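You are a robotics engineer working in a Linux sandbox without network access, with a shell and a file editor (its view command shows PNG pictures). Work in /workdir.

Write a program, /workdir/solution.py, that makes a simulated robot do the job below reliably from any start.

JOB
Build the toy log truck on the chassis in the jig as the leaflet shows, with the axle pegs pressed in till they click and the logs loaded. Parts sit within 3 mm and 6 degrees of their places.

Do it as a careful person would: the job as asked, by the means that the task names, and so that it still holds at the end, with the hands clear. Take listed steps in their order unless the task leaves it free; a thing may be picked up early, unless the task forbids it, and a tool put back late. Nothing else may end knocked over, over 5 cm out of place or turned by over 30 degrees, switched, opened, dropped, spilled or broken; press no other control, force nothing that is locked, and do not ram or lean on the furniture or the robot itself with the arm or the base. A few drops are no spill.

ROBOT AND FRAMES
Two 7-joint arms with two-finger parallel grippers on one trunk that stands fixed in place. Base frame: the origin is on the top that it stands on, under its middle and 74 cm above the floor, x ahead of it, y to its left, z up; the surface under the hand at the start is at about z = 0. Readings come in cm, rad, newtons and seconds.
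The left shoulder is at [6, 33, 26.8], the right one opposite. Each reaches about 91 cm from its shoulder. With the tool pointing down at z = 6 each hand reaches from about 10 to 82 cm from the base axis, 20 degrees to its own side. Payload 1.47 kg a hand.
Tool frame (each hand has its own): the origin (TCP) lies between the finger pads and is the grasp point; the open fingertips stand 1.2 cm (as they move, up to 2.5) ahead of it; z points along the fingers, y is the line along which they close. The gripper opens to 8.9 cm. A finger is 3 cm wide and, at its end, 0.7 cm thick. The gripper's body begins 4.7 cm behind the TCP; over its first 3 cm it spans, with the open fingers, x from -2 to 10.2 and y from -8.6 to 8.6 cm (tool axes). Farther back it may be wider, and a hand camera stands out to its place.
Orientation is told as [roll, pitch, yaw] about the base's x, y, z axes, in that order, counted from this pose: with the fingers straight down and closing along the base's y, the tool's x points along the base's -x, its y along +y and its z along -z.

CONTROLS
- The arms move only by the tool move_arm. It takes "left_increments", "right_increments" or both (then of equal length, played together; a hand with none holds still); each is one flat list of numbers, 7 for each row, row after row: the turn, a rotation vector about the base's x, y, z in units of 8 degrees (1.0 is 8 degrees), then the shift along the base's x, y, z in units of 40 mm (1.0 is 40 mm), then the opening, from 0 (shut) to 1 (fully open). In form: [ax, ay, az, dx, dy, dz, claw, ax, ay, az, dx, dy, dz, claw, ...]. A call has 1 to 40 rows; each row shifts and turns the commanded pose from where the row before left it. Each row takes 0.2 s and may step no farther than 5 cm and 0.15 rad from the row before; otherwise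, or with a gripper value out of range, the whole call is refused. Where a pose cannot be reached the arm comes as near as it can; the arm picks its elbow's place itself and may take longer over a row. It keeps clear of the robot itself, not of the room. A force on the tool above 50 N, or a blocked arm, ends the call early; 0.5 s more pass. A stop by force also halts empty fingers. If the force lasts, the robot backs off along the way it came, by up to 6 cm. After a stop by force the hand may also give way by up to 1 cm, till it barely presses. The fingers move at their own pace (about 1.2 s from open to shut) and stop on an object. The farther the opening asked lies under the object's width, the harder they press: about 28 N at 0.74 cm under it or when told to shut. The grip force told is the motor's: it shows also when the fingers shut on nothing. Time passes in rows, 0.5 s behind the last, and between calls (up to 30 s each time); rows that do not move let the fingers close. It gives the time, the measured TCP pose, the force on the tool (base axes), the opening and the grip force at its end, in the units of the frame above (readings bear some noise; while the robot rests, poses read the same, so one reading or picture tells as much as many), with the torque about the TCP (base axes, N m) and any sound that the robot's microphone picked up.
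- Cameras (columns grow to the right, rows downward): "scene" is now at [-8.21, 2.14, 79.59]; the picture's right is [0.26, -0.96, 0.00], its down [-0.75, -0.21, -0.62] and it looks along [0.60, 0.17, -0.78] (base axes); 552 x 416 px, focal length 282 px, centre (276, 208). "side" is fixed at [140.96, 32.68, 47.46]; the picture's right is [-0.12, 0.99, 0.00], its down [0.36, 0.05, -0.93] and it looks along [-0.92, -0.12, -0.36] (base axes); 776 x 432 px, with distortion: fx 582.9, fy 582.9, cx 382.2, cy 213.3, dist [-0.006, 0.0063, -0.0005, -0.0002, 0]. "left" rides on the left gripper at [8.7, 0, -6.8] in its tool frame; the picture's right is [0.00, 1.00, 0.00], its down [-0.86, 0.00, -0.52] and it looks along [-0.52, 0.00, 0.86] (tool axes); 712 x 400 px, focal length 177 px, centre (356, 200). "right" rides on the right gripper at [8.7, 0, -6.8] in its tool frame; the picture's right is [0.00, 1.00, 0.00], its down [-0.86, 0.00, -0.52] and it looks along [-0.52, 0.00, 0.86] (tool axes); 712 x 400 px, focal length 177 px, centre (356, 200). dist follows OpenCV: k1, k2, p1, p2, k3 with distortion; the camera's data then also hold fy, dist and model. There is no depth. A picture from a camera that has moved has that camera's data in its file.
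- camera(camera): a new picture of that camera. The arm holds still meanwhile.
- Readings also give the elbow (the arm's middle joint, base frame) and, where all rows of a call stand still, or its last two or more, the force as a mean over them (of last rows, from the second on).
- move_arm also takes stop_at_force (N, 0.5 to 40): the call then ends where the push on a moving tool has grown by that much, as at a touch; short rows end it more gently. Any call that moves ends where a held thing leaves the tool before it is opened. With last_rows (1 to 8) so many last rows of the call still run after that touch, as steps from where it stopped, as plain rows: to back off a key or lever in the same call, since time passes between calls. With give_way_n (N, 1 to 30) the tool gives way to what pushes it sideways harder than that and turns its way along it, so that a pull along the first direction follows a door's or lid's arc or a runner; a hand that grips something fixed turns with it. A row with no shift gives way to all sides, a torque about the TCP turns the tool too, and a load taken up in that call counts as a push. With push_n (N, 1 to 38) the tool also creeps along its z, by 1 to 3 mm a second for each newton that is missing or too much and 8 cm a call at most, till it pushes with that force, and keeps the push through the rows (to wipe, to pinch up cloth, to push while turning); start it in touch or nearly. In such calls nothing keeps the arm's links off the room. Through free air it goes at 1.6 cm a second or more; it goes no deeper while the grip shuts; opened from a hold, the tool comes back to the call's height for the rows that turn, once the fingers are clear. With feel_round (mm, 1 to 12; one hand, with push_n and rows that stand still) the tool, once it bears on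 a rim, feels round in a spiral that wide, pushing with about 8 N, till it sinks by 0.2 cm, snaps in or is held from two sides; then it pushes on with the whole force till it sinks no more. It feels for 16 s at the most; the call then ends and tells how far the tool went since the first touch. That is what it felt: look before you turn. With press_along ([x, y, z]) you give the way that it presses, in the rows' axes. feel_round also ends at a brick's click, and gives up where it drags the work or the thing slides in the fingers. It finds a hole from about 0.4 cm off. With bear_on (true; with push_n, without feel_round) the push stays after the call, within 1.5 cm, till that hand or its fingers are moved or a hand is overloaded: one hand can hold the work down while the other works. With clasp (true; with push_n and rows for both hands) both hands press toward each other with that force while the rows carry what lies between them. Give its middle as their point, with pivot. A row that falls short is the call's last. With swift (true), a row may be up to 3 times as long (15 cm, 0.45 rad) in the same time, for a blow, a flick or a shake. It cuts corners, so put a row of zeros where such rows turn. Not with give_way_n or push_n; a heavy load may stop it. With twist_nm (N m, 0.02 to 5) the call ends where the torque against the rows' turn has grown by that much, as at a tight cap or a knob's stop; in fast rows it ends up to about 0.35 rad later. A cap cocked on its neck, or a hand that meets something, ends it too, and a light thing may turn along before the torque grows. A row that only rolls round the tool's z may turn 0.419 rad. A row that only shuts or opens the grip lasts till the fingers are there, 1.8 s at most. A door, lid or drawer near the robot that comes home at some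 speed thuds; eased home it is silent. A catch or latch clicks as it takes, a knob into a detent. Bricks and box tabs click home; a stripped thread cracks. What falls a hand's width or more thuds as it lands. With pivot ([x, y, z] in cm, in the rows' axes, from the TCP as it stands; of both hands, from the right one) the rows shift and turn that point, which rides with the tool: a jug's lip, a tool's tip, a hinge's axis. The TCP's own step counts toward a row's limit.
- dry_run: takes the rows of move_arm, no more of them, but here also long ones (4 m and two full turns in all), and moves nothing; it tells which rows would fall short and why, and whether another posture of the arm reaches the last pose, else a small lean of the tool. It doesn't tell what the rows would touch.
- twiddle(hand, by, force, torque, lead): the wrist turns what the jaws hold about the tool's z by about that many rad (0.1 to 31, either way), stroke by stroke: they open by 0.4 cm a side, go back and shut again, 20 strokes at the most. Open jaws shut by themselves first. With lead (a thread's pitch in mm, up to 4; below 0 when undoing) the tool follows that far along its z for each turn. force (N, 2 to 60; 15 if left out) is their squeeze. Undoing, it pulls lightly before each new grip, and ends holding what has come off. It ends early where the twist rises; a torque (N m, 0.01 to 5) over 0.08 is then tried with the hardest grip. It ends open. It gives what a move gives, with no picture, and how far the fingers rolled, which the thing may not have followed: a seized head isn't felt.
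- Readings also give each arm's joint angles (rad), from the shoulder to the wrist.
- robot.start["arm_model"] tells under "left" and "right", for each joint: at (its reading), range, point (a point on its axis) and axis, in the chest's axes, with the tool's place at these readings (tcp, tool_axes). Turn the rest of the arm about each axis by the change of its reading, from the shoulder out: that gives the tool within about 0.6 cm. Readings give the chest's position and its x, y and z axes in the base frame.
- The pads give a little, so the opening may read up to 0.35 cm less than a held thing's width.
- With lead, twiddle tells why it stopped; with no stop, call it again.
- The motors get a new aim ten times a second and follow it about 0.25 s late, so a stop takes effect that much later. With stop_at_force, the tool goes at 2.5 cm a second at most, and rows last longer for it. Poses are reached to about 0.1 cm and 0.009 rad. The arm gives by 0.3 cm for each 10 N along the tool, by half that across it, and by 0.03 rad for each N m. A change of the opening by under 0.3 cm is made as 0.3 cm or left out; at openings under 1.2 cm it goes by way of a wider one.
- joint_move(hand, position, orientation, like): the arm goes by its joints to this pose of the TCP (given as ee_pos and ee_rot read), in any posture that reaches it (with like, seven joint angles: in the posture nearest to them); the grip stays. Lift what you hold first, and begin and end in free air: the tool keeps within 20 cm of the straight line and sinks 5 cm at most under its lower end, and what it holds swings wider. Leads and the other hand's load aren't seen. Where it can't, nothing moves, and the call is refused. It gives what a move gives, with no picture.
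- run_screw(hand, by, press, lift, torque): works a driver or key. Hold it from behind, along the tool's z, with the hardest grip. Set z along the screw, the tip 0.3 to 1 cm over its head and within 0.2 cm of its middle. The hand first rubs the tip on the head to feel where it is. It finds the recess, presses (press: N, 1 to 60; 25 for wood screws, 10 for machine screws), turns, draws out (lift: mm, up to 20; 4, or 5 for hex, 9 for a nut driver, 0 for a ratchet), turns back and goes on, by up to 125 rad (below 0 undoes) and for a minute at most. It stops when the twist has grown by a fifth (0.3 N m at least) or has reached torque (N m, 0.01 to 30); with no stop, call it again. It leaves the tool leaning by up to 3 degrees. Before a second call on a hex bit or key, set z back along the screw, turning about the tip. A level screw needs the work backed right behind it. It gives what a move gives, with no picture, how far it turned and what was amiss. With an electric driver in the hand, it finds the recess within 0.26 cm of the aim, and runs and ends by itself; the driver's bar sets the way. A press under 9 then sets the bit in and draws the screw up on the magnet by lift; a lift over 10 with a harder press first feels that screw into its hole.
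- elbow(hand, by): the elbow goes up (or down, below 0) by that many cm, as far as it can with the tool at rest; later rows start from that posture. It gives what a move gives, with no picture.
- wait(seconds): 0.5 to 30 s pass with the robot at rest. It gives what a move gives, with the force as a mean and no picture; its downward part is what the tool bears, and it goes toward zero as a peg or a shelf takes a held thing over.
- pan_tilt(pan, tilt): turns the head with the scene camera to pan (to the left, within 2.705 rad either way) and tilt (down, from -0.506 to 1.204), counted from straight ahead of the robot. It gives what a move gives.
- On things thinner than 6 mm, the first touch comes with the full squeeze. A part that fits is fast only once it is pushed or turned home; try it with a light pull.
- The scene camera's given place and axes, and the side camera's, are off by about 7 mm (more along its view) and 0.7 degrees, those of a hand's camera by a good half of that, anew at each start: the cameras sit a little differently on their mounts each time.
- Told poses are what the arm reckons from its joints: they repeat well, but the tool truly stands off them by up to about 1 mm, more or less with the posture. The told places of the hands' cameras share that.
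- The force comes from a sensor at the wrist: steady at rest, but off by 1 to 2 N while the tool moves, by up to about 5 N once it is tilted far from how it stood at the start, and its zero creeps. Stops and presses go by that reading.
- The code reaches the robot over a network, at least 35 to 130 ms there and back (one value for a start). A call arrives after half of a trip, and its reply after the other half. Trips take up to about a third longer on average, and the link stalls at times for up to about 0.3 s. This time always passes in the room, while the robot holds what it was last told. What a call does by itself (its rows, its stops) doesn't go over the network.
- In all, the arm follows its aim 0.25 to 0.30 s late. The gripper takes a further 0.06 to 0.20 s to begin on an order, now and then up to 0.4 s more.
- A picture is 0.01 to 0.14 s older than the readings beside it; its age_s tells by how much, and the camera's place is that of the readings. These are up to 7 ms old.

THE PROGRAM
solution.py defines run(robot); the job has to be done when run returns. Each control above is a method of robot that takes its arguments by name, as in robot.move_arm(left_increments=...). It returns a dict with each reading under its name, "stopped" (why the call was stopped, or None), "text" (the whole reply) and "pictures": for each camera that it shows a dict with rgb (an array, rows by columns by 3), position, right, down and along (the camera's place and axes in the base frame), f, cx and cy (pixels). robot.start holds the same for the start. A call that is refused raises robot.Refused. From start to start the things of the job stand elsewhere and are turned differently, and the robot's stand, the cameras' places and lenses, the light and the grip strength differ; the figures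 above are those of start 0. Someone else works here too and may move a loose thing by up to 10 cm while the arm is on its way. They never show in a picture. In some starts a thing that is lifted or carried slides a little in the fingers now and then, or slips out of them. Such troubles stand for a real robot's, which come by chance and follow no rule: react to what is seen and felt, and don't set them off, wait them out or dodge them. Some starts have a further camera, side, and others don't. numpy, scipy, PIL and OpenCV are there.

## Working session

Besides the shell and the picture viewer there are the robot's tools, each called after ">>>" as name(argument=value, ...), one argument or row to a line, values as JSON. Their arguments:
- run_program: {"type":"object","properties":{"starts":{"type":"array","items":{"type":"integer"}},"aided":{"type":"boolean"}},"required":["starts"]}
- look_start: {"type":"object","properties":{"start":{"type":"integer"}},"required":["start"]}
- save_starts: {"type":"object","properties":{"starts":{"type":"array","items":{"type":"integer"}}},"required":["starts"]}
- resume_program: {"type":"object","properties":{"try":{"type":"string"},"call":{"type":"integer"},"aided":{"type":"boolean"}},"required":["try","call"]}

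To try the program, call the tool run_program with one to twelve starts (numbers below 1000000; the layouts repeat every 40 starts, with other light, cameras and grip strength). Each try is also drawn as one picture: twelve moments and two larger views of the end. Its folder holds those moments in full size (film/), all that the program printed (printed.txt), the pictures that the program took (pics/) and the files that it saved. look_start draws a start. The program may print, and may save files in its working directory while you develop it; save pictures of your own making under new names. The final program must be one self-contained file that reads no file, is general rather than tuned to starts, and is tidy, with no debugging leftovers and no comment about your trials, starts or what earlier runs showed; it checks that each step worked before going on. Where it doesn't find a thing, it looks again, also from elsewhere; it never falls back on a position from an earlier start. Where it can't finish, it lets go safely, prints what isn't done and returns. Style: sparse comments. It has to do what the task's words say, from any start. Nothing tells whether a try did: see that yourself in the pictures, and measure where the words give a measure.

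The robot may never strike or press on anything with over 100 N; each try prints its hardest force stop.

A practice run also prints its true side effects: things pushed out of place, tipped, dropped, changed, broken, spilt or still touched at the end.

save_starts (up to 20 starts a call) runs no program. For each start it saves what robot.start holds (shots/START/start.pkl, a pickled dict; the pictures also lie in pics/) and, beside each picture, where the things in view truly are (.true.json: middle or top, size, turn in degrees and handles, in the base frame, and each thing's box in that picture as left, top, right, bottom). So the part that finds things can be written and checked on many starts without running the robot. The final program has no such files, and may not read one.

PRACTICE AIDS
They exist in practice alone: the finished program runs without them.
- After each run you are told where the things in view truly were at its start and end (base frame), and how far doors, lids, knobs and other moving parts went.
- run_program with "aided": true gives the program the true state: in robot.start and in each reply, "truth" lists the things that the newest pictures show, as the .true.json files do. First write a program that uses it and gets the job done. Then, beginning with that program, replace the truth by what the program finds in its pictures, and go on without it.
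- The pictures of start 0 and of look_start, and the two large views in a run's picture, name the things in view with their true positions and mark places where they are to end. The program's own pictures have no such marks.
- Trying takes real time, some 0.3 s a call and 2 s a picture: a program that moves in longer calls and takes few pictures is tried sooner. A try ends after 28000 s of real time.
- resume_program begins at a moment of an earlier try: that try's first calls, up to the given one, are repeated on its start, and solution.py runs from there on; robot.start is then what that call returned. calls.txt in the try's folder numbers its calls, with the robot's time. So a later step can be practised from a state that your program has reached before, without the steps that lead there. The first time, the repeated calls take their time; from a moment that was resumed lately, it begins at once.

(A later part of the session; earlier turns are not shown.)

```bash
cd /workdir && cat dev/e_arm.py dev/f_plan.py
```

```text
# ---------------------------------------------------------------- the arm

DOWN = np.diag([-1.0, 1.0, -1.0])
FULL_WIDTH = 8.88


class Setback(Exception):
    """A step went wrong in a way that a new attempt may mend."""


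class Arm:
    """One arm. Its poses are given in `frame`, which is the jig's once that is known."""

    def __init__(self, robot, hand):
        start, model = robot.start, robot.start['arm_model'][hand]
        joints = np.array(model['point'])
        wrist = np.array(model['tool_axes']) @ (model['tcp'] - joints[5])
        self.robot, self.hand, self.frame = robot, hand, np.eye(4)
        self.shoulder = start['chest position'] + joints[1] @ np.array(start['chest axes'])
        self.upper, self.fore = norm(joints[3] - joints[1]), norm(joints[5] - joints[3])
        self.kink = np.radians(angle(model['axis'][4], joints[3] - joints[5]))
        self.crank, self.length, self.longest = norm(wrist[:2]), wrist[2], 0.985
        self.read(start)
        self.aim, self.opening = self.told, FULL_WIDTH
        self.camera = inv(self.told) @ View(start['pictures'][hand]).told

    def read(self, reply):
        def own(name):
            return reply[f'{self.hand}_{name}']
        self.told = pose(own('ee_pos'), Rotation.from_euler('xyz', own('ee_rot')).as_matrix() @ DOWN)
        self.force = np.array(own('force')) @ self.frame[:3, :3]
        self.width, self.squeeze, self.joints = own('width'), own('grasp_force'), own('joint angles')
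        self.stopped, self.heard = reply['stopped'], str(reply.get('heard') or '')
        if self.stopped:
            self.aim = self.told

    @property
    def pose(self):
        return inv(self.frame) @ self.told

    @property
    def target(self):
        return inv(self.frame) @ self.aim

    def posture(self, place, axis):
        """With the elbow up: the arm's stretch, the wrist's bend, and the tool's x when the wrist isn't twisted."""
        to = place - self.length * axis - apply(inv(self.frame), self.shoulder)
        level = unit(to * (1, 1, 0))
        reach = norm(to - self.crank * square_to(axis, to), axis=-1)
        ahead = unit(to - self.crank * square_to(axis, level))
        up = square_to(ahead, Z)
        cosine = (self.fore ** 2 + reach ** 2 - self.upper ** 2) / (2 * self.fore * reach)
        dip = self.kink + np.arccos(np.clip(cosine, -1, 1))
        forearm = ahead * np.cos(dip)[..., None] - up * np.sin(dip)[..., None]
        bend = np.arctan2(-dot(axis, up), dot(axis, ahead)) - dip + 0.3 * np.abs(dot(axis, np.cross(up, ahead)))
        return reach / (self.upper + self.fore), bend, square_to(axis, forearm + 0.25 * level)

    def strain(self, T):
        stretch, bend, straight = self.posture(T[..., :3, 3], T[..., :3, 2])
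        return stretch, bend, np.arctan2(-dot(straight, T[..., :3, 1]), dot(straight, T[..., :3, 0]))

    def crooked(self, by):
        """Whether the upper arm has rolled by so much, or the wrist has turned over."""
        return abs(self.joints[2]) > by or abs(self.joints[4]) > 2 or self.joints[5] < 0

    def between(self, a, b):
        """Poses from a to b along which the wrist keeps off its end stops."""
        first, last = self.strain(a)[2], self.strain(b)[2]
        turn = abs(last - first) + np.radians(angle(a[:3, 2], b[:3, 2]))
        count = int(max(norm(b[:3, 3] - a[:3, 3]) / 3.8, turn / 0.13)) + 1
        path = []
        for s in np.arange(1, count + 1) / count:
            place, axis = a[:3, 3] + s * (b - a)[:3, 3], unit(a[:3, 2] + s * (b - a)[:3, 2])
            x = rot(axis * (first + s * (last - first))) @ self.posture(place, axis)[2]
            path.append(pose(place, np.column_stack([x, np.cross(axis, x), axis])))
        return path

    def rows(self, path, pace):
        rows, here = [], self.aim
        for T in path:
            step = offset(self.frame @ T, here)
            if rows and norm(step) < 1e-3:
                continue
            count = int(max(norm(step[:3]) / pace, norm(step[3:]) / min(0.145, pace / 8))) + 1
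            rows += [[*step[3:] / count / np.radians(8), *step[:3] / count / 4, self.opening / FULL_WIDTH]] * count
            here = self.frame @ T
        return np.array(rows), here

    def play(self, rows, **options):
        for first in range(0, len(rows), 40):
            increments = {f'{self.hand}_increments': np.ravel(rows[first:first + 40]).tolist()}
            self.read(self.robot.move_arm(**increments, **options))
            if self.stopped:
                return False
        return True

    def move(self, path, pace=4.0, touch=None):
        """Follows the poses; tells whether it got to the end without a stop."""
        rows, self.aim = self.rows(path, pace)
        return self.play(rows, **({'stop_at_force': touch} if touch else {}))

    def grip(self, opening):
        self.opening = float(np.clip(opening, 0, FULL_WIDTH))
        self.play(np.array([[0, 0, 0, 0, 0, 0, self.opening / FULL_WIDTH]]))

    def settle(self, T, within, turns=2):
        """Moves the aim till the measured place is that of T, within so much along each axis."""
        for _ in range(turns):
            error = offset(T, self.pose)[:3]
            if (np.abs(error) < within).all():
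                break
            self.move([shifted(self.target, np.clip(0.8 * error, -0.3, 0.3))])

    def swing(self, T):
        """Goes by the joints to a pose, with the elbow up."""
        aim = self.frame @ T
        x, y, _ = aim[:3, 3] - self.length * aim[:3, 2] - self.shoulder
        turn = Rotation.from_matrix(aim[:3, :3] @ DOWN).as_euler('xyz')
        like = np.array([-np.arctan2(y, x), 0, 0, 1.5, 0, 1.5, -self.strain(T)[2]])
        reply = self.robot.joint_move(hand=self.hand, position=aim[:3, 3].tolist(), orientation=turn.tolist(),
                                      like=like.tolist())
        self.aim = aim
        self.read(reply)


# ---------------------------------------------------------------- planning

# Where a part may be pinched: point, closing direction, width, and how little that is liked.
PINCHES = {'wheel': [((0, 0, 0), Y, 4.98, 0)],
           'peg': [((0, 0, 0.45), Y, 1.46, 0)],
           'stake': [((0, 0, 3.1), Y, 1.18, 0), ((0, 0, 2.0), Y, 1.18, 1)],
           'log': [((0, 0, s), Y, 2.18, abs(s)) for s in (0, -1.5, 1.5)],
           'cab': [((-1.3, 0, 3.2), Y, 5.0, 0), ((-1.8, 0, 4.4), Y, 5.0, 0.5), ((1.5, 0, 1.5), Y, 5.0, 1.5),
                   ((-1.8, 0, 4.3), X, 4.2, 0.7), ((0, 0, 1.4), X, 7.8, 3),
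                   ((-3.0, 0, 4.6), Y, 5.0, 3), ((-0.6, 0, 4.6), Y, 5.0, 2), ((2.9, 0, 1.7), Y, 5.0, 4),
                   ((-1.8, 1.5, 4.7), X, 4.2, 2.5), ((-1.8, -1.5, 4.7), X, 4.2, 2.5)]}
ROOM_TO_TAKE, ROOM_TO_TURN, ROOM_TO_LEAVE = 1.6, 3.8, 0.8


def surface(solids, spacing):
    points = []
    for round_, T, size, _ in solids:
        def spread(half):
            return np.linspace(-half, half, int(2 * half / spacing) + 2)
        if round_:
            turns = np.linspace(0, 2 * np.pi, int(7 * size[:2].max() / spacing) + 6, endpoint=False)
            own = [(r * np.cos(a), r * np.sin(a), z) for z in spread(size[2]) for a in turns
                   for r in [np.interp(z, (-size[2], size[2]), size[:2])]]
        else:
            own = np.array(list(itertools.product(*map(spread, size))))
            own = own[(np.abs(own) > size - 1e-6).any(1)]
        points.append(apply(T, own))
    return np.vstack(points)


@functools.lru_cache(None)
def hand_points(width):
    """Groups of points on the hand, fingertips first, each with the room that it needs."""
    shape = gripper(width)
    tips = [s for s in shape if s[2][0] < 1.6]
    return [(surface(tips, 0.45), 0.08), (surface([s for s in shape if s[2][0] > 1.6], 1.1), 0.4),
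            (surface(WRIST, 1.8), 1.0)]


@functools.lru_cache(None)
def part_points(kind):
    return surface(SHAPES[kind], 0.8)


class Room:
    """Solids to keep clear of."""

    def __init__(self, solids):
        self.round = np.array([s[0] for s in solids])
        self.turn, self.centre = np.array([s[1][:3, :3] for s in solids]), np.array([s[1][:3, 3] for s in solids])
        self.size = np.array([[*[size[:2].max()] * 2, size[2]] if round_ else size for round_, _, size, _ in solids])
        self.span = (np.abs(self.turn) @ self.size[..., None])[..., 0]

    def gaps(self, points, limit=2.5, bench=True):
        near = ((self.centre + self.span + limit > points.min(0))
                & (self.centre - self.span - limit < points.max(0))).all(1)
        gaps = np.minimum(points[:, 2], limit) if bench else np.full(len(points), float(limit))
        for round_, turn, centre, size in zip(self.round[near], self.turn[near], self.centre[near], self.size[near]):
            x, y, z = np.abs(turn.T @ (points - centre).T)
            out = (np.hypot(x, y) - size[0], z - size[2]) if round_ else (x - size[0], y - size[1], z - size[2])
            gaps = np.minimum(gaps, np.sqrt(sum(np.maximum(o, 0) ** 2 for o in out)) + np.minimum(np.max(out, 0), 0))
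        return gaps

    def spare(self, groups, path, enough=0.3):
        """The least room left over when groups of points go through some poses."""
        least = enough
        for points, need in groups:
            for T in path:
                least = min(least, self.gaps(apply(T, points), need + enough).min() - need)
                if least < 0:
                    return least
        return least


@functools.lru_cache(None)
def grips(kind):
    """Tool poses in the part's frame, with their widths, pinched points and costs."""
    found = []
    pitches = range(0, 360 if kind == 'cab' else 181, 15)
    for (point, closing, width, cost), pitch, side, across, depth in itertools.product(
            PINCHES[kind], pitches, SIDES, (0, -0.6, 0.6, -0.95, 0.95, -1.2, 1.2), (0.45, 0.75, 1.15)):
        y, z = side * closing, about(closing, pitch) @ -Z
        x = np.cross(y, z)
        G = pose(point - across * x - (finger_reach(width) - depth) * z, np.column_stack([x, y, z]))
        found.append((G, width, point, cost + across ** 2 + 2 * (1.15 - depth) ** 2))
    return tuple(map(np.array, zip(*found)))


def alike(kind, T):
    """Poses in which a part looks as it does at T."""
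    if kind == 'cab':
        return [T]
    axis = T[:3, 2]
    x = square_to(axis, Z if abs(axis[2]) < 0.9 else X)
    T = pose(T[:3, 3], np.column_stack([x, np.cross(axis, x), axis]))
    flips = (0, 180) if kind in ('wheel', 'log') else (0,)
    return [T @ pose(turn=about(X, flip) @ about(Z, roll)) for flip in flips for roll in range(0, 360, 15)]


def way_out(tool):
    """Upward, between the planes of the finger pads."""
    return square_to(tool[:3, 1], Z)


def awkwardness(arm, tools):
    stretch, bend, twist = arm.strain(tools)
    lean = np.degrees(np.arccos(np.clip(-tools[..., 2, 2], -1, 1)))
    roll = np.degrees(np.arcsin(np.abs(tools[..., 2, 1]).clip(0, 1)))
    strains = (lean / 30, roll / 25, np.abs(twist) / 2, (stretch - 0.9) / 0.04, (0.32 - stretch) / 0.06,
               (0.4 - bend) / 0.2)
    possible = (lean < 68) & (roll < 40) & (np.abs(twist) < 2.7) & (bend > 0) & (stretch > 0.215) & (stretch < arm.longest)
    return np.where(possible, sum(np.maximum(s, 0) ** 2 for s in strains), np.inf)


class Station:
    """The tool poses that the grips lead to at the poses where a part is taken or left."""

    def __init__(self, arm, kind, options, held, widths, solids, room, lying=None):
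        poses = [(S, cost) for T, cost in options for S in alike(kind, T)]
        self.kind, self.widths, self.room, self.lying = kind, widths, room, lying
        self.poses = np.array([S for S, _ in poses])
        self.tools = self.poses[None] @ held[:, None]
        self.cost = awkwardness(arm, self.tools) + [cost for _, cost in poses]
        self.checked = np.zeros(self.cost.shape, bool)
        self.others = Room(solids)
        g, k = np.nonzero(np.isfinite(self.cost))
        for x, side in itertools.product((-1.5, 1.5), SIDES):
            corner = np.column_stack([np.full(len(g), x), side * (widths[g] / 2 + 0.7), finger_reach(widths[g]), 1 + 0 * g])
            if len(g):
                clear = self.others.gaps((self.tools[g, k] @ corner[..., None])[:, :3, 0], 0.1) > 0.08
                self.cost[g[~clear], k[~clear]] = np.inf
                g, k = g[clear], k[clear]

    def check(self, g, k):
        tool, width = self.tools[g, k], self.widths[g]
        wide = hand_points(min(width + self.room, FULL_WIDTH))
        path = [shifted(tool, s * way_out(tool)) for s in (0, 0.8, 2, 4)]
        spare = self.others.spare(hand_points(width)[:1], path[:1])
        if spare >= 0:
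            spare = min(spare, self.others.spare(wide, path))
        own = placed(SHAPES[self.kind], self.poses[k] if self.lying is None else self.lying)
        if spare >= 0 and Room(own).spare(wide, path[:3], 0.0) < 0:
            spare = -1
        self.checked[g, k] = True
        self.cost[g, k] += np.inf if spare < 0 else 5 * (0.3 - spare)


def cheapest(stations, costs, patience=2500, limit=np.inf):
    """The least cost of a grip that is clear at all stations, that grip, and the pose chosen at each."""
    total = costs + sum(s.cost.min(1) for s in stations)
    for _ in range(patience):
        g = total.argmin()
        if total[g] >= limit:
            break
        chosen = [s.cost[g].argmin() for s in stations]
        open_ = [(s, k) for s, k in zip(stations, chosen) if not s.checked[g, k]]
        if not open_:
            return total[g], g, chosen
        open_[-1][0].check(g, open_[-1][1])
        total[g] = costs[g] + sum(s.cost[g].min() for s in stations)
    return None
```

```bash
cd /workdir && cat dev/g_cell.py dev/z_debug.py
```

```text
# ---------------------------------------------------------------- the bench as the robot knows it

# The leaflet stands behind the board.
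BEHIND = box('table', (-45, -22), (-24, 24), (0, 24))
# Places (TCP, heading, lean) from which the hand camera takes in the board.
OVERVIEW = [((2, 4, 27), -90, 25), ((3, 0, 17), -15, 25), ((2, -4, 15), -80, -12),
            ((4, 2, 16), -165, 0), ((0, -12, 18), -90, 35)]
ELSEWHERE = [(12, -28), (-10, -32), (16, 0), (10, 30), (-12, 34), (0, -50), (0, 50)]


class Part:
    def __init__(self, kind, T):
        self.kind, self.pose = kind, T
        self.step, self.lost_at, self.locked, self.searches = None, None, False, 0

    @property
    def middle(self):
        return apply(self.pose, skin(self.kind)[2])

    @property
    def astray(self):
        """Whether it lies neither in a holder nor on the truck."""
        return self.pose is not None and self.step is None and not in_holder(self.kind, self.pose)

    def lose(self):
        if self.pose is not None:
            self.lost_at, self.pose, self.step = self.middle, None, None


class Cell:
    """The arm, its camera, and where the jig and the parts are."""

    def __init__(self, robot):
        self.robot = robot
        self.arm = Arm(robot, 'left')
        self.parts = [Part(kind, T) for kind, places in HOLDERS.items() for T in places] + [Part('cab', None)]
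        self.jig, self.mount = np.eye(4), np.eye(4)
        self.surveyed = False
        self.load, self.held, self.width, self.pinch = None, None, 0.0, None

    def part_solids(self, without=None):
        return [s for p in self.parts if p.pose is not None and p is not without and p is not self.load
                for s in placed(SHAPES[p.kind], p.pose)]

    def taken(self, kind, T):
        return any(p.kind == kind and p.pose is not None and near(kind, p.pose, T, 1, 20) for p in self.parts)

    def obstacles(self, without=None):
        return JIG + BEHIND + self.part_solids(without)

    def scenery(self, view, without=None):
        """All that a view should show besides the jig and one part."""
        solids = self.part_solids(without) + placed(gripper(view.width), view.tool)
        if self.load and self.load is not without:
            solids += placed(SHAPES[self.load.kind], view.tool @ self.held)
        return solids

    def snap(self):
        view = View(self.robot.camera(camera=self.arm.hand)['pictures'][self.arm.hand])
        view.width = self.arm.width
        return self.locate_view(view, self.jig)

    def locate_view(self, view, jig):
        view.eye = inv(jig) @ view.told @ self.mount
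        view.tool = inv(jig) @ view.told @ inv(self.arm.camera)
        return view

    def fit_jig(self, view, prior, reaches):
        return fit(LANDMARKS, np.eye(4), [(view, FITTINGS + self.scenery(view))], prior, reaches, spacing=3.5)

    def look(self):
        """Takes a picture and trims the arm's frame by what it shows of the jig, which may have slid."""
        view = self.snap()
        error, view.support = self.fit_jig(view, belief(0.04, 0.07), (2, 1.5))
        if view.support < 0.6 or norm(error[:2, 3]) > 0.12:
            for reaches in ((4, 2, 1.5), (24, 14, 8, 4, 2, 1.5)):
                slid, support = self.fit_jig(view, belief((2, 2, 0.04), (0.07, 0.07, 3)), reaches)
                if support > max(view.support + 0.04, 0.55):
                    self.jig = self.jig @ nudged(np.eye(4), offset(slid, np.eye(4)) * (1, 1, 0, 0, 0, 1))
                    error, view.support = shifted(np.eye(4), slid[2, 3] * Z), support
                    self.note('slid', None, slid, np.eye(4), support, view)
                    break
        self.arm.frame = self.jig @ error
        return self.locate_view(view, self.arm.frame)

    def see(self, part, T, views, prior, reaches=(4, 2, 1.5)):
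        scenes = [(view, JIG + self.scenery(view, part)) for view in views]
        return fit(SHAPES[part.kind], T, scenes, prior, reaches, 1.5, part.kind == 'log' and T[2, 3] > DECK)

    def calibrate(self, views):
        """Finds the jig's pose and the camera's seat on the hand from several views."""
        for reaches in ((8, 4, 2), (2, 1.5)):
            sights = []
            for view in views:
                error, view.support = self.fit_jig(self.locate_view(view, self.jig), belief(1, 2), reaches)
                if view.support > 0.3:
                    sights.append((view.told, inv(view.eye) @ error))
            if len(sights) < 3:
                return False

            def misfit(x):
                jig, mount = nudged(self.jig, x[:6]), nudged(np.eye(4), x[6:])
                errors = [offset(told @ mount @ seen, jig) / np.repeat([0.03, 0.002], 3) for told, seen in sights]
                return np.concatenate(errors + [x[6:] / np.repeat([0.6, 0.012], 3)])
            best = least_squares(misfit, np.zeros(12), loss='soft_l1', f_scale=2.0, x_scale='jac')
            self.jig, self.mount = nudged(self.jig, best.x[:6]), nudged(np.eye(4), best.x[6:])
        self.arm.frame = self.jig
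        for view in views:
            self.locate_view(view, self.jig)
        return np.median(np.abs(best.fun)) < 2

    def park_other_arm(self):
        other = Arm(self.robot, 'right')
        up = shifted(other.pose, Z * max(36 - other.pose[2, 3], 0))
        other.move([up, pose([*other.shoulder[:2] + (26, -14), 40], up[:3, :3])])

    def survey(self, pictures):
        """Finds the jig, roughly in the given pictures and then from close by."""
        arm = self.arm
        match, rough = rough_jig([View(picture) for picture in pictures])
        self.note('rough', None, rough, np.eye(4), match, None)
        if match < 0.35:
            raise Setback('the board is not in sight')
        self.jig = arm.frame = rough
        place, heading, lean = OVERVIEW[0]
        arm.swing(pose(place + 6 * Z, hand_axes(heading, lean)))
        views, seats = [], []
        for place, heading, lean in OVERVIEW:
            self.travel(pose(place, hand_axes(heading, lean)))
            views.append(self.snap())
            seats.append(offset(inv(arm.told) @ views[-1].told, arm.camera))
            if len(views) == 1:
                error, support = self.fit_jig(self.locate_view(views[0], self.jig), belief(2, 3), (14, 8, 4, 2))
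                if support < 0.3:
                    raise Setback('the jig does not look as it should')
                self.jig = arm.frame = self.jig @ error
        arm.camera = nudged(arm.camera, np.median(seats, 0))
        if not self.calibrate(views):
            raise Setback('the views of the jig disagree')
        self.surveyed = True
        return views

    def overview(self):
        views = []
        for place, heading, lean in OVERVIEW:
            self.travel(pose(place, hand_axes(heading, lean)))
            views.append(self.look())
        if np.median([view.support for view in views]) < 0.45:
            self.surveyed = False
            raise Setback('the jig is not where it was')
        return views

    def look_at(self, place):
        """Views of a place from three sides, as far as the arm can get there."""
        arm, views, room = self.arm, [], Room(self.obstacles())
        arm.opening = FULL_WIDTH
        x, y, _ = place - apply(inv(arm.frame), arm.shoulder)
        heading = np.degrees(np.arctan2(y, x))
        turns = [hand_axes(heading, lean) for lean in (0, 20, 35, 50)]
        eyes = [place * (1, 1, 0) + about(Z, heading + side) @ (radius, 0, height)
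                for side in range(0, 360, 30) for radius in (6, 11, 17) for height in (20, 26, 34)]
        tools = np.array([pose(eye - turn @ arm.camera[:3, 3], turn) for eye in eyes for turn in turns])
        cameras = tools @ arm.camera
        sights = place - cameras[:, :3, 3]
        right, down, ahead = (sights[:, None] @ cameras[:, :3, :3])[:, 0].T
        costs = awkwardness(arm, tools) / 3 + (norm(sights, axis=1) / 22) ** 2 + (right / ahead) ** 2
        costs[(down > 0.15 * ahead) | (down < -0.8 * ahead) | (arm.strain(tools)[0] > 0.96)] = np.inf
        while len(views) < 3 and np.isfinite(costs.min()):
            best = costs.argmin()
            costs[best] = np.inf
            if room.spare(hand_points(FULL_WIDTH), [shifted(tools[best], -3 * Z)], 0) >= 0:
                self.travel(tools[best])
                views.append(self.look())
                costs += 4 * np.exp(-(angle(sights, sights[best]) / 25) ** 2)
        return views

    def evidence(self, part, views):
        return [Evidence(view, JIG + self.scenery(view, part), part.kind) for view in views]

    def recognise(self, part, place, views, evidence):
        """The best supported pose of a part near a place."""
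        kind = part.kind
        seats = HOLDERS.get(kind, []) + [goal for own, goal in STEPS if own == kind]
        guesses = [T for T in seats if norm(T[:2, 3] - place[:2]) < 4 and not self.taken(kind, T)]
        guesses += likely_poses(evidence, kind, place, Room(JIG + self.part_solids(part)))[:40 if kind == 'cab' else 8]
        best, most = None, 0.0
        for T in guesses:
            T, support = self.see(part, T, views, belief(1, 15), (10, 8, 5, 3, 1.5) if kind == 'cab' else (5, 3, 1.5))
            support *= np.clip(cover(evidence, kind, T[None])[0] / 0.12, 0, 1)
            if support > most:
                best, most = T, support
            if most > 0.8:
                break
        return best, most

    def search(self, part, views, xs, ys):
        """Takes a closer look at whatever resembles the part in some views."""
        evidence = self.evidence(part, views)
        places = likely_places(evidence, part.kind, xs, ys, 3) if views else []
        leads = sorted(((*self.recognise(part, place, views, evidence), place) for place in places), key=lambda f: -f[1])
        for T, support, place in leads:
            place = apply(T, skin(part.kind)[2]) if support > 0.5 else place
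            close = self.look_at(place)
            if len(close) > 1:
                T, support = self.recognise(part, place, close, self.evidence(part, close))
                self.note('found', part, T, np.eye(4), support, close[0])
                if support > 0.62:
                    part.pose = T
                    return True
        return False

    def find(self, part, views):
        if part.lost_at is not None:
            x, y, _ = part.lost_at
            if self.search(part, self.look_at(part.lost_at), (max(x - 9, -22), x + 9), (y - 9, y + 9)):
                return True
        if self.search(part, views, (-22, 26), (-42, 42)):
            return True
        for x, y in ELSEWHERE:
            if self.search(part, self.look_at(np.array([x, y, 2.0])), (x - 20, x + 20), (y - 20, y + 20)):
                return True
        part.searches += 1
        return False

    def is_there(self, part, views):
        """Whether the views bear out the part's pose, as far as they can show it."""
        solids = placed(SHAPES[part.kind], part.pose)
        if sum(len(Edges(view, solids, JIG + self.scenery(view, part), 1).weight) for view in views) < 15:
            return True
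        seen, support = self.see(part, part.pose, views, belief(0.15, 3), (3, 1.5))
        self.note('stock', part, seen, part.pose, support, views[0])
        return support > 0.45 and near(part.kind, seen, part.pose, 0.3, 6)

    def holding(self):
        return self.arm.squeeze > 5 and abs(self.arm.width - self.width) < 0.45

    def check_grip(self):
        if self.load and not self.holding():
            part, self.load = self.load, None
            part.pose = self.arm.pose @ self.held
            part.lose()
            raise Setback(f'the {part.kind} slipped out of the fingers')

    def go(self, path, pace=4.0, touch=None):
        """Follows the poses; only with `touch` may the move end early, which it then tells."""
        through = self.arm.move(path, pace, touch)
        self.check_grip()
        if not through and not touch:
            raise Setback('the hand met something')
        return through

    def travel(self, target, rise=None):
        """Goes up, across and down to a pose, high enough to stay clear of everything."""
        arm = self.arm
        start = arm.target if rise is None else shifted(arm.target, rise)
        room = Room(self.obstacles() + box('table', (-99, 99), (-99, 99), (0, 7)))
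        groups = [(points, need + 1.0) for width in {round(arm.width, 1), round(max(arm.width, arm.opening), 1)}
                  for points, need in hand_points(width)]
        if self.load:
            groups.insert(0, (apply(self.held, part_points(self.load.kind)), 0.8))
        for height in max(start[2, 3], target[2, 3]) + np.arange(0, 25, 1.5):
            a, b = (shifted(T, Z * (height - T[2, 3])) for T in (start, target))
            across = arm.between(a, b)
            halves = [nudged(p, offset(q, p) / 2) for p, q in zip([a] + across, across)]
            if room.spare(groups, across[:-1] + halves, 0.0) >= 0:
                break
        self.go([start, a] + across)
        if arm.crooked(1.4 if self.load else 0.7):
            self.straighten()
        if arm.target[2, 3] > target[2, 3] + 0.01:
            self.go([shifted(target, Z * min(arm.target[2, 3] - target[2, 3], 0.5)), target])

    def straighten(self):
        """Brings the elbow back up, since it wanders as the hand goes to and fro."""
        arm = self.arm
        above = shifted(arm.target, Z * np.clip(27 - arm.target[2, 3], 0, 5))
        if arm.strain(above)[0] < 0.95:
            self.go([above])
            with contextlib.suppress(self.robot.Refused):
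                arm.swing(above)
            self.check_grip()

    def note(self, *args):
        pass


import pickle, time, traceback, os
np.set_printoptions(precision=2, suppress=True, linewidth=200)
class Logger:
    def __init__(s, robot):
        s.robot=robot; s.start=robot.start; s.Refused=robot.Refused; s.log=[('start',{},s.pack(robot.start))]; s.truth=robot.start.get('truth'); s.t=0
        s.out=open('notes.txt','w')
    def pack(s,r):
        r=dict(r)
        if r.get('pictures'): r['pictures']={k:{**v,'rgb':cv2.imencode('.png',np.array(v['rgb']))[1]} for k,v in r['pictures'].items()}
        return r
    def say(s,*a): print(f'[{len(s.log)-1} {s.t:.0f}s]',*a,file=s.out,flush=True)
    def __getattr__(s,name):
        def call(**k):
            try: r=getattr(s.robot,name)(**k)
            except s.Refused as e:
                s.log.append((name,k,{'refused':str(e)})); s.say('REFUSED',name,e); raise
            s.log.append((name,k,s.pack(r))); s.t=r.get('t',s.t)
            if r.get('truth'): s.truth=r['truth']
            if name!='camera':
                extra=[l for l in r['text'].split('\n') if l and not l.startswith(('left_','right_','chest','head pan','t:','left joints','stopped in row'))]
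                extra=[l for l in extra if not l.startswith(('stops so far','right joints'))]
                if extra: s.say('TEXT',name,*extra)
                if r.get('stopped') and 'as much as was asked' not in r['stopped']: s.say('STOP',r['stopped'])
            return r
        return call
    def save(s): pickle.dump(s.log,open('log.pkl','wb'))
class Debug(Job):
    def note(s,tag,part,T,ref,value,view):
        r=s.robot;a=s.arm
        if T is None: return r.say(tag,f'{value:.2f}')
        d=offset(T,ref)
        r.say(tag,part.kind if part else '-',d[:3],np.degrees(d[3:]).round(1),f'{value:.2f}',*(['F',a.force.round(1),'w',a.width] if view is None else ['jig',offset(inv(s.jig)@a.frame,np.eye(4))[:3],f'{view.support:.2f}']))
    def take(s,part,plan):
        start,grip,width=part.pose,plan.approach,plan.width;T=start@grip;st,bd,tw=s.arm.strain(T);pt=apply(inv(grip),plan.pinch)
        s.robot.say('TAKE',part.kind,start[:3,3],f'px {pt[0]:.2f} depth {finger_reach(width)-pt[2]:.2f} head {np.degrees(np.arctan2(T[1,0],T[0,0])):.0f} lean {np.degrees(np.arcsin(T[2,0])):.0f} roll {np.degrees(np.arcsin(T[2,1])):.0f} st {st:.2f} bend {bd:.2f} tw {np.degrees(tw):.0f} cost {plan.cost:.1f} w {width} room {plan.room}')
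        super().take(part,plan)
    def calibrate(s,views):
        ok=super().calibrate(views)
        s.robot.say('JIG',s.jig[:3,3].round(2).tolist(),np.degrees(rotvec(s.jig)),'mount',offset(s.mount,np.eye(4))*[1,1,1,57,57,57],np.array([v.support for v in views]),ok)
        return ok
def run(robot):
    r=Logger(robot); t0=time.time()
    try:
        job=Debug(r)
        job.build()
        job.finish()
        r.say('END',job.missing(),job.jig[:3,3].round(2).tolist(),np.degrees(rotvec(job.jig)))
    except Exception: r.say(traceback.format_exc());print(traceback.format_exc()[-200:])
    finally:
        r.say('real',time.time()-t0);r.save()
```

```bash
cd /workdir && cat dev/h_job.py
```

```text
# ---------------------------------------------------------------- handling parts

# How far before its release a part can first touch something, and the push (N) that seats it.
LEAD = {'wheel': 0.5, 'peg': 2.1, 'cab': 1.4, 'stake': 1.15, 'log': 2.4}
PUSH = {'wheel': 3, 'peg': 7, 'cab': 7, 'stake': 7, 'log': 2}
# A peg is let go with its tip in the chassis, and then pressed home from behind.
PEG_STANDS_OUT = 1.3
NEARBY = [(0, 0), (0, -1), (0, 1), (1, 0), (-1, 0), (0, -2), (0, 2), (1, -1), (-1, 1), (-1, -1), (1, 1),
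          (2, 0), (-2, 0), (0, -3), (0, 3)]
SPOTS_AT_HAND = [(0, -11.5), (0, 11.5), (-15, -10), (-15, 10), (-8, -11.5), (-8, 11.5), (8, 11.2), (-15, 20)]
SPOTS_ASIDE = [(-15.5, 0), (-14.5, -29.5), (9, -29.5), (-16, -11.5), (-16, 11.5)]
Plan = collections.namedtuple('Plan', 'cost approach grip width pinch room end')


def standing_out(T, goal):
    """How far a peg that is in line with its hole stands out of it."""
    x, y, out = apply(inv(goal), T[:3, 3])
    return out if np.hypot(x, y) < 0.9 and angle(T[:3, 2], goal[:3, 2]) < 25 and -0.5 < out < 3.6 else np.inf


def release_poses(kind, goal):
    if kind == 'log':
        return [(shifted(goal, h * Z), 3 * h) for h in (0.1, 0.4, 0.7, 1.0, 1.3)]
    return [(shifted(goal, PEG_STANDS_OUT * goal[:3, 2]) if kind == 'peg' else goal, 0)]


def resting_poses(kind, spot):
    """Poses in which a part can be left on a spot of the board, with their costs."""
    turns = {'cab': [(np.eye(3), 0), (about(Y, -90), 8), (about(X, 90), 8), (about(X, -90), 8)],
             'wheel': [(np.eye(3), 0)]}.get(kind, [(about(Y, 90), 0)])
    options = []
    for (turn, cost), yaw in itertools.product(turns, range(0, 360, {'wheel': 360, 'stake': 30}.get(kind, 45))):
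        T = pose((*spot, BOARD), about(Z, yaw) @ turn)
        points = apply(pose(turn=T[:3, :3]), part_points(kind))
        T = shifted(T, -(points.min(0) + points.max(0)) / 2 * (1, 1, 0) - points[:, 2].min() * Z)
        options.append((T, cost + (yaw % 180 != 0) * (kind == 'cab')))
    return options


class Hand(Cell):
    """Takes parts and puts them in."""

    def __init__(self, robot):
        super().__init__(robot)
        self.doubt, self.dice = 0.0, np.random.default_rng(0)

    def station(self, part, options, room, lying=None):
        held, widths, _, _ = grips(part.kind)
        return Station(self.arm, part.kind, options, held, widths, self.obstacles(part), room, lying)

    def plan(self, part, options, askew=False):
        """The best way to move a part to one of some poses. If `askew`, the shutting fingers turn it first."""
        held, widths, pinches, costs = grips(part.kind)
        pivot = pose(apply(part.pose, PINCHES[part.kind][0][0]))
        starts = [(pivot @ pose(turn=about(Z, turn)) @ inv(pivot) @ part.pose, abs(turn) / 10)
                  for turn in ((-30, -15, 15, 30) if askew else (0,))]
        room = ROOM_TO_TURN if askew else ROOM_TO_TAKE
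        taking, leaving = self.station(part, starts, room, part.pose), self.station(part, options, ROOM_TO_LEAVE)
        found = cheapest([taking, leaving], costs + self.doubt * self.dice.random(len(costs)))
        if found:
            cost, g, (first, last) = found
            approach = inv(part.pose) @ taking.poses[first] @ held[g]
            return Plan(cost, approach, held[g], widths[g], pinches[g], room, leaving.poses[last])

    def plan_to_leave(self, part, stops):
        """As `plan`, for a move that need not be exact."""
        lifted = [(shifted(T, 0.6 * Z), cost + 2.4) for T, cost in stops if part.kind != 'cab' and not in_holder(part.kind, T)]
        plans = [self.plan(part, stops + lifted, askew) for askew in (False, True)[:1 + (part.kind == 'cab')] if stops]
        return min(filter(None, plans), key=lambda plan: plan.cost, default=None)

    def rests(self, part, spots):
        """The resting poses on some spots in which a part is clear of everything."""
        room = Room([s for s in self.obstacles(part) if PAINTS[s[3]] != 'board'])
        gaps = [(T, cost, room.gaps(apply(T, part_points(part.kind)), 2.5, False).min())
                for spot in spots for T, cost in resting_poses(part.kind, spot)]
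        return [(T, cost + 2.5 - gap) for T, cost, gap in gaps if gap > 0.7]

    def detour(self, part, options):
        """The best move to a stop, on the board or in a holder, from which the part gets on more easily."""
        kind, costs = part.kind, grips(part.kind)[3]
        holders = [(T, 0) for T in HOLDERS.get(kind, []) if kind in ('wheel', 'stake') and not self.taken(kind, T)]
        leaving = self.station(part, options + [(T, 5) for T, _ in holders], ROOM_TO_LEAVE)
        stops, least = [], np.inf
        for T, cost in holders + self.rests(part, SPOTS_AT_HAND):
            taking = self.station(part, [(T, 0)], ROOM_TO_TAKE)
            found = cheapest([taking, leaving], costs, 400, np.inf if kind == 'cab' else least + 4)
            if found:
                stops.append((T, cost + 2 * found[0] + 3))
                least = least if in_holder(kind, T) else min(least, found[0])
        return self.plan_to_leave(part, stops)

    def take(self, part, plan):
        arm, kind, start = self.arm, part.kind, part.pose
        arm.opening = min(plan.width + plan.room, FULL_WIDTH)
        tool = start @ plan.approach
        self.travel(shifted(tool, 4.5 * way_out(tool)))
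        view = self.look()
        seen, support = self.see(part, start, [view], belief(0.15, 3))
        self.note('pick', part, seen, start, support, view)
        if support < 0.42 or not near(kind, seen, start, 0.4, 7):
            part.lose()
            raise Setback(f'the {kind} is not where it was')
        if part.astray or kind == 'log':
            start = self.see(part, start, [view], belief(0.06, 1) if part.astray else belief((0.01, 0.01, 0.2), 0.2, start))[0]
        tool = start @ plan.approach
        if not self.go([shifted(tool, 2 * way_out(tool)), tool], touch=10) and norm((arm.pose - tool)[:3, 3]) > 0.25:
            raise Setback(f'the fingers met something at the {kind}')
        arm.settle(tool, 0.1, 1)
        if norm((arm.pose - tool)[:3, 3]) > 0.5:
            arm.longest = min(arm.longest, max(arm.strain(tool)[0] - 0.005, 0.95))
            raise Setback(f'the hand does not get to the {kind}')
        arm.grip(plan.width - 0.9)
        self.width = plan.width
        if not self.holding():
            part.lose()
            raise Setback(f'the fingers did not get hold of the {kind}')
        # The pads centre the part between them and leave it as it lay in their plane.
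        self.held = nudged(np.eye(4), offset(inv(arm.pose) @ tool, np.eye(4)) * (1, 0, 1, 0, 1, 0)) @ inv(plan.grip)
        self.load, self.pinch, part.step = part, plan.pinch, None

    def way_off(self, part):
        """The shift that frees a part from where it was taken."""
        for kind, goal in STEPS:
            if kind == part.kind == 'peg' and np.isfinite(standing_out(part.pose, goal)):
                return (4.2 - standing_out(part.pose, goal)) * goal[:3, 2]
        return (LEAD[part.kind] + 1.0) * Z

    def check_load(self):
        """Looks how the part sits in the fingers, and tells whether it has slid there."""
        view, part = self.look(), self.load
        T, up = view.tool @ self.held, way_out(view.tool)
        pinch = pose(apply(T, self.pinch), np.column_stack([np.cross(view.tool[:3, 1], up), view.tool[:3, 1], up]))
        shape, scenes = placed(SHAPES[part.kind], inv(pinch) @ T), [(view, JIG + self.scenery(view, part))]
        best, support = fit(shape, pinch, scenes, belief((0.04, 0.05, 0.1), (0.5, 2, 0.5), pinch), (4, 2, 1.5), 1.5, True)
        self.note('held', part, best @ inv(pinch) @ T, T, support, view)
        loose, most = belief((0.08, 0.03, 0.5), (0.5, 12, 0.5), pinch), support + 0.12
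        for drop, pitch in itertools.product((0, 0.5, 1), (0, -10, 10, -22, 22)) if support < 0.75 else [(0, 0)]:
            seen, support = fit(shape, pinch, scenes, loose, (6, 3, 1.5), 1.5, True, pinch @ pose(-drop * Z, about(Y, pitch)))
            support -= 0.03 * drop + 0.002 * abs(pitch)
            if support > most:
                best, most = seen, support
        best = best @ inv(pinch) @ T
        self.held = inv(view.tool) @ best
        slid = not near(part.kind, best, T, 0.25, 3.5)
        if slid:
            self.note('SLID', part, best, T, most, view)
        return slid

    def creep(self, tool, back, unloaded, limit):
        """Pushes on in short steps and in line, till the pose, a click or the force limit; tells what is left."""
        arm = self.arm
        for _ in range(30):
            error = offset(tool, arm.pose)[:3]
            left, push = -error @ back, (arm.force - unloaded) @ back
            self.note('creep', self.load, arm.pose, tool, push, None)
            if left < 0.05 or push > limit or 'snap' in arm.heard or 'click' in arm.heard:
                break
            aside = np.clip(0.7 * (error + left * back), -0.15, 0.15)
            self.go([shifted(arm.target, aside - (0.15 if push > limit - 5 else 0.25) * back)])
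        return left

    def put(self, part, end, options):
        """Carries the held part over and seats it, trying round the aim where it does not go in."""
        arm, kind, lead = self.arm, part.kind, LEAD[part.kind]
        back, across = (end[:3, 2], np.array([X, Z])) if kind == 'peg' else (Z, np.array([X, Y]))
        apart = {'wheel': 0.8, 'log': -0.1}.get(kind, 0) * np.sign(round(end[1, 3], 1)) * Y
        self.travel(shifted(end, (lead + 1.3) * back + apart) @ inv(self.held), self.way_off(part))
        clear, tries = lead + 0.25, list(NEARBY)
        for _ in NEARBY:
            if self.check_load():
                station = Station(arm, kind, options, inv(self.held)[None], np.array([self.width]), self.obstacles(),
                                  ROOM_TO_LEAVE)
                found = cheapest([station], np.zeros(1))
                if clear < lead:
                    self.go([shifted(arm.target, 2.5 * back)], 0.4)
                if not found:
                    raise Setback(f'the {kind} has slid too far in the fingers')
                end, clear, tries = station.poses[found[2][0]], lead + 0.25, list(NEARBY)
                self.travel(shifted(end, (lead + 1.3) * back + apart) @ inv(self.held))
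                self.check_load()
            tool = shifted(end, 0.09 * (tries.pop(0) @ across) + apart * (kind == 'log')) @ inv(self.held)
            before = shifted(tool, clear * back)
            self.go([before])
            arm.settle(before, 0.2 if kind == 'log' else np.where(np.abs(back) > 0.5, 0.2, 0.06))
            unloaded, beyond = arm.force, 0.15 * (kind not in ('peg', 'log'))
            self.go([shifted(arm.target, -(clear + beyond) * back)], 0.25, touch=min(PUSH[kind] + 2, 5))
            left = self.creep(shifted(tool, -2 * beyond * back), back, unloaded, PUSH[kind]) - 2 * beyond
            self.note('insert', part, arm.pose @ self.held, end, left, None)
            if left < 0.27:
                return self.let_go(arm.pose @ self.held)
            clear = min(left + 0.45, lead + 0.25) if kind == 'peg' else lead + 0.25
            self.go([shifted(tool, (clear if clear < lead else lead + 0.8) * back)], 0.5)
        self.go([shifted(tool, (lead + 1.3) * back)], 0.4)
        raise Setback(f'the {kind} does not go in')

    def let_go(self, T):
        arm = self.arm
        self.go([shifted(arm.target, np.clip((arm.pose - arm.target)[:3, 3], -0.5, 0.5) * (norm(arm.force) > 2.5))])
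        arm.grip(self.width + ROOM_TO_LEAVE)
        self.load.pose, self.load = T, None
        self.go([shifted(arm.target, s * way_out(arm.target)) for s in (1, 5)])

    def press(self, part, goal):
        """Pushes a started peg home with the side of the shut fingers."""
        arm, out = self.arm, goal[:3, 2]
        tool = pose(goal[:3, 3] + 2.6 * out + (finger_reach(0) - 1.3) * Z, hand_axes(-90))
        arm.grip(0)
        above = shifted(tool, 2.6 * out + 4 * Z)
        if norm((above - arm.target)[:3, 3]) > 8:
            self.travel(above)
        self.go(arm.between(arm.target, above) + [shifted(tool, 2.6 * out)], touch=10)
        unloaded = arm.force
        self.go([shifted(tool, (PEG_STANDS_OUT + 0.1) * out)], 0.3, touch=5)
        left = self.creep(shifted(tool, (PEG_STANDS_OUT + 0.1) * out), out, unloaded, 8)
        for _ in range(4 if left < 0.3 else 0):
            left = self.creep(shifted(tool, -0.6 * out), out, unloaded, 15)
            part.locked = 'snap' in arm.heard or 'click' in arm.heard
            if part.locked or left < 0.5:
                break
            self.go([shifted(arm.target, -0.15 * out)])
        if part.locked:
            self.go([shifted(arm.target, -0.15 * out)])
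        self.note('pressed', part, arm.pose, tool, part.locked, None)
        self.go([shifted(arm.pose, 0.6 * out)], 0.5)
        self.go([shifted(arm.target, 0.5 * out + 5 * Z)])
        arm.grip(4.0)
        if part.locked:
            part.pose = goal
        else:
            part.lose()
            raise Setback('the peg did not click')

    def seat(self, part, plan, goal, options):
        """Puts a part in at a goal, presses it home if it is a peg, and looks whether it sits there."""
        if plan:
            self.take(part, plan)
            self.put(part, plan.end, options)
        if part.kind == 'peg':
            self.press(part, goal)
        view = self.look()
        seen, support = self.see(part, goal, [view], belief(0.15, 3))
        self.note('done', part, seen, goal, support, view)
        part.pose = goal
        if not part.locked and not (support > 0.45 and near(part.kind, seen, goal, 0.3, 6)):
            part.lose()
            raise Setback(f'the {part.kind} does not sit in its place')

    def park(self, part, plan):
        if not plan:
            raise Setback(f'there is no way to take the {part.kind}')
        for T in HOLDERS.get(part.kind, []):
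            if near(part.kind, plan.end, T, 0.1, 1):
                return self.seat(part, plan, T, [(T, 0)])
        self.take(part, plan)
        self.set_down(plan.end @ inv(self.held), self.way_off(part))
        part.pose, support = self.see(part, part.pose, self.look_at(part.middle), belief(0.4, 5), (8, 4, 2, 1.5))
        self.note('aside', part, part.pose, plan.end, support, None)
        if support < 0.62:
            part.lose()
            raise Setback(f'the {part.kind} did not stay where it was put')

    def put_aside(self, other, part, options):
        """Moves a part to where it leaves room for another one's move."""
        lying = other.pose
        plans = [self.plan_to_leave(other, self.rests(other, [spot])) for spot in SPOTS_ASIDE
                 if norm(other.middle[:2] - spot) > 2]
        best, least = None, np.inf
        for plan in sorted(filter(None, plans), key=lambda plan: plan.cost):
            if plan.cost < least:
                other.pose = plan.end
                after = self.plan(part, options)
                other.pose, cost = lying, plan.cost + (after.cost if after else 99)
                if cost < least:
                    best, least = plan, cost
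        self.park(other, best)

    def set_down(self, tool, rise=None):
        self.travel(shifted(tool, 1.5 * Z), rise)
        self.go([shifted(tool, -0.3 * Z)], 0.3, touch=4)
        self.let_go(self.arm.pose @ self.held)

    def unload(self):
        """Lays down whatever is in the hand, as it is held, on a free spot of the board."""
        part, tool = self.load, self.arm.target
        points = apply(tool @ self.held, part_points(part.kind))
        lowest = min(points[:, 2].min(), apply(tool, hand_points(self.width)[0][0])[:, 2].min())
        room = Room(self.part_solids())
        spot = max(SPOTS_AT_HAND[:2], key=lambda spot: room.gaps(np.array([[*spot, 3.0]]), 5.0, False)[0])
        self.set_down(shifted(tool, [*spot - points.mean(0)[:2], BOARD - lowest]))
        part.lose()


# ---------------------------------------------------------------- the job

ATTEMPTS = 6
# Costs of a plan: one that is taken at once, and one above which things are rather moved first.
EASY, AWKWARD = 4, 14


class Job(Hand):
    def missing(self):
        done = {part.step for part in self.parts}
        return [step for step in range(len(STEPS)) if step not in done]

    def in_the_way(self, part, goal, within):
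        kind = part.kind
        shapes = [placed(SHAPES[kind], T) for T in (part.pose, goal, shifted(goal, 5 * goal[:3, 2] * (kind == 'peg')))]
        room = Room(sum(shapes, []))
        return [other for other in self.parts if other is not part and other.astray
                and room.gaps(apply(other.pose, part_points(other.kind)), within, False).min() < within]

    def prepare(self, part, goal, options):
        """A plan to put a part in, after moving its neighbours or itself where that makes it easier."""
        plan = self.plan(part, options)
        for other in self.in_the_way(part, goal, 7.0):
            if not plan or plan.cost > AWKWARD:
                self.put_aside(other, part, options)
                plan = self.plan(part, options)
        for _ in range(3):
            detour = (not plan or plan.cost > AWKWARD) and self.detour(part, options)
            if not detour or plan and 2 * plan.cost < detour.cost:
                break
            self.park(part, detour)
            plan = self.plan(part, options)
        if not plan:
            raise Setback(f'there is no way to put the {part.kind} in')
        return plan

    def choose(self, kind, goal, options):
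        """A stray part of a kind, else the nearest one that is easy to take."""
        spare = sorted((p for p in self.parts if p.kind == kind and p.step is None and p.pose is not None),
                       key=lambda p: norm((p.pose - goal)[:3, 3]) - 100 * p.astray)
        if not spare:
            raise Setback(f'no {kind} is to be found')
        for part in spare if kind == 'log' and not spare[0].astray else []:
            plan = self.plan(part, options)
            if plan and plan.cost < EASY:
                return part
        return spare[0]

    def do(self, step):
        kind, goal = STEPS[step]
        options = release_poses(kind, goal)
        part = self.choose(kind, goal, options)
        for other in self.in_the_way(part, goal, 3.0):
            self.put_aside(other, part, options)
        started = kind == 'peg' and standing_out(part.pose, goal) < PEG_STANDS_OUT + 0.35
        self.seat(part, None if started else self.prepare(part, goal, options), goal, options)
        part.step = step

    def clear_hand(self):
        arm = self.arm
        if self.load and self.holding():
            self.unload()
        if self.load:
            self.load.lose()
        self.load = None
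        if arm.squeeze > 5:
            arm.grip(arm.width + ROOM_TO_LEAVE)
        if arm.pose[2, 3] < 15:
            arm.move([shifted(arm.target, 3 * way_out(arm.target))], 1.0)
            arm.move([shifted(arm.target, max(16 - arm.pose[2, 3], 0) * Z)])
        arm.opening = FULL_WIDTH

    def take_stock(self, views):
        """Checks that every part is where it is thought to be, and finds those that are not."""
        for part in self.parts:
            if part.pose is not None and not part.locked and not self.is_there(part, views):
                part.lose()
        for part in self.parts:
            if part.pose is None and part.searches < 3 and self.find(part, views) and part.kind != 'peg':
                for step in self.missing():
                    if STEPS[step][0] == part.kind and near(part.kind, part.pose, STEPS[step][1], 0.3, 6):
                        part.pose, part.step = STEPS[step][1], step

    def fresh_pictures(self):
        return [self.robot.camera(camera=name)['pictures'][name] for name in ('scene', 'left', 'right')]

    def build(self):
        """Works through the steps, and takes stock after each setback and at the end."""
        setbacks, pictures = {}, [self.robot.start['pictures'][name] for name in ('scene', 'left', 'right')]
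        self.park_other_arm()
        sure = False
        while not sure or self.missing():
            step = (self.missing() + [len(STEPS)])[0]
            try:
                if not sure:
                    self.clear_hand()
                    pictures, given = None, pictures
                    self.take_stock(self.overview() if self.surveyed else self.survey(given or self.fresh_pictures()))
                    sure = True
                else:
                    self.doubt = 0.7 * setbacks.get(step, 0)
                    self.do(step)
                    sure = bool(self.missing())
            except (Setback, self.robot.Refused) as trouble:
                print(f'Setback: {trouble}')
                self.note('SETBACK ' + str(trouble), None, None, None, 0, None)
                sure, setbacks[step] = False, setbacks.get(step, 0) + 1
                if setbacks[step] >= ATTEMPTS:
                    return

    def finish(self):
        for _ in range(2):
            try:
                self.clear_hand()
                self.arm.move([shifted(self.arm.target, max(25 - self.arm.pose[2, 3], 0) * Z)])
                break
            except (Setback, self.robot.Refused) as trouble:
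                print(f'Setback: {trouble}')
        missing = [STEPS[step][0] for step in self.missing()]
        print('Not in place: ' + ', '.join(f'{missing.count(kind)} x {kind}' for kind in SHAPES if kind in missing)
              if missing else 'The truck is built.')
```

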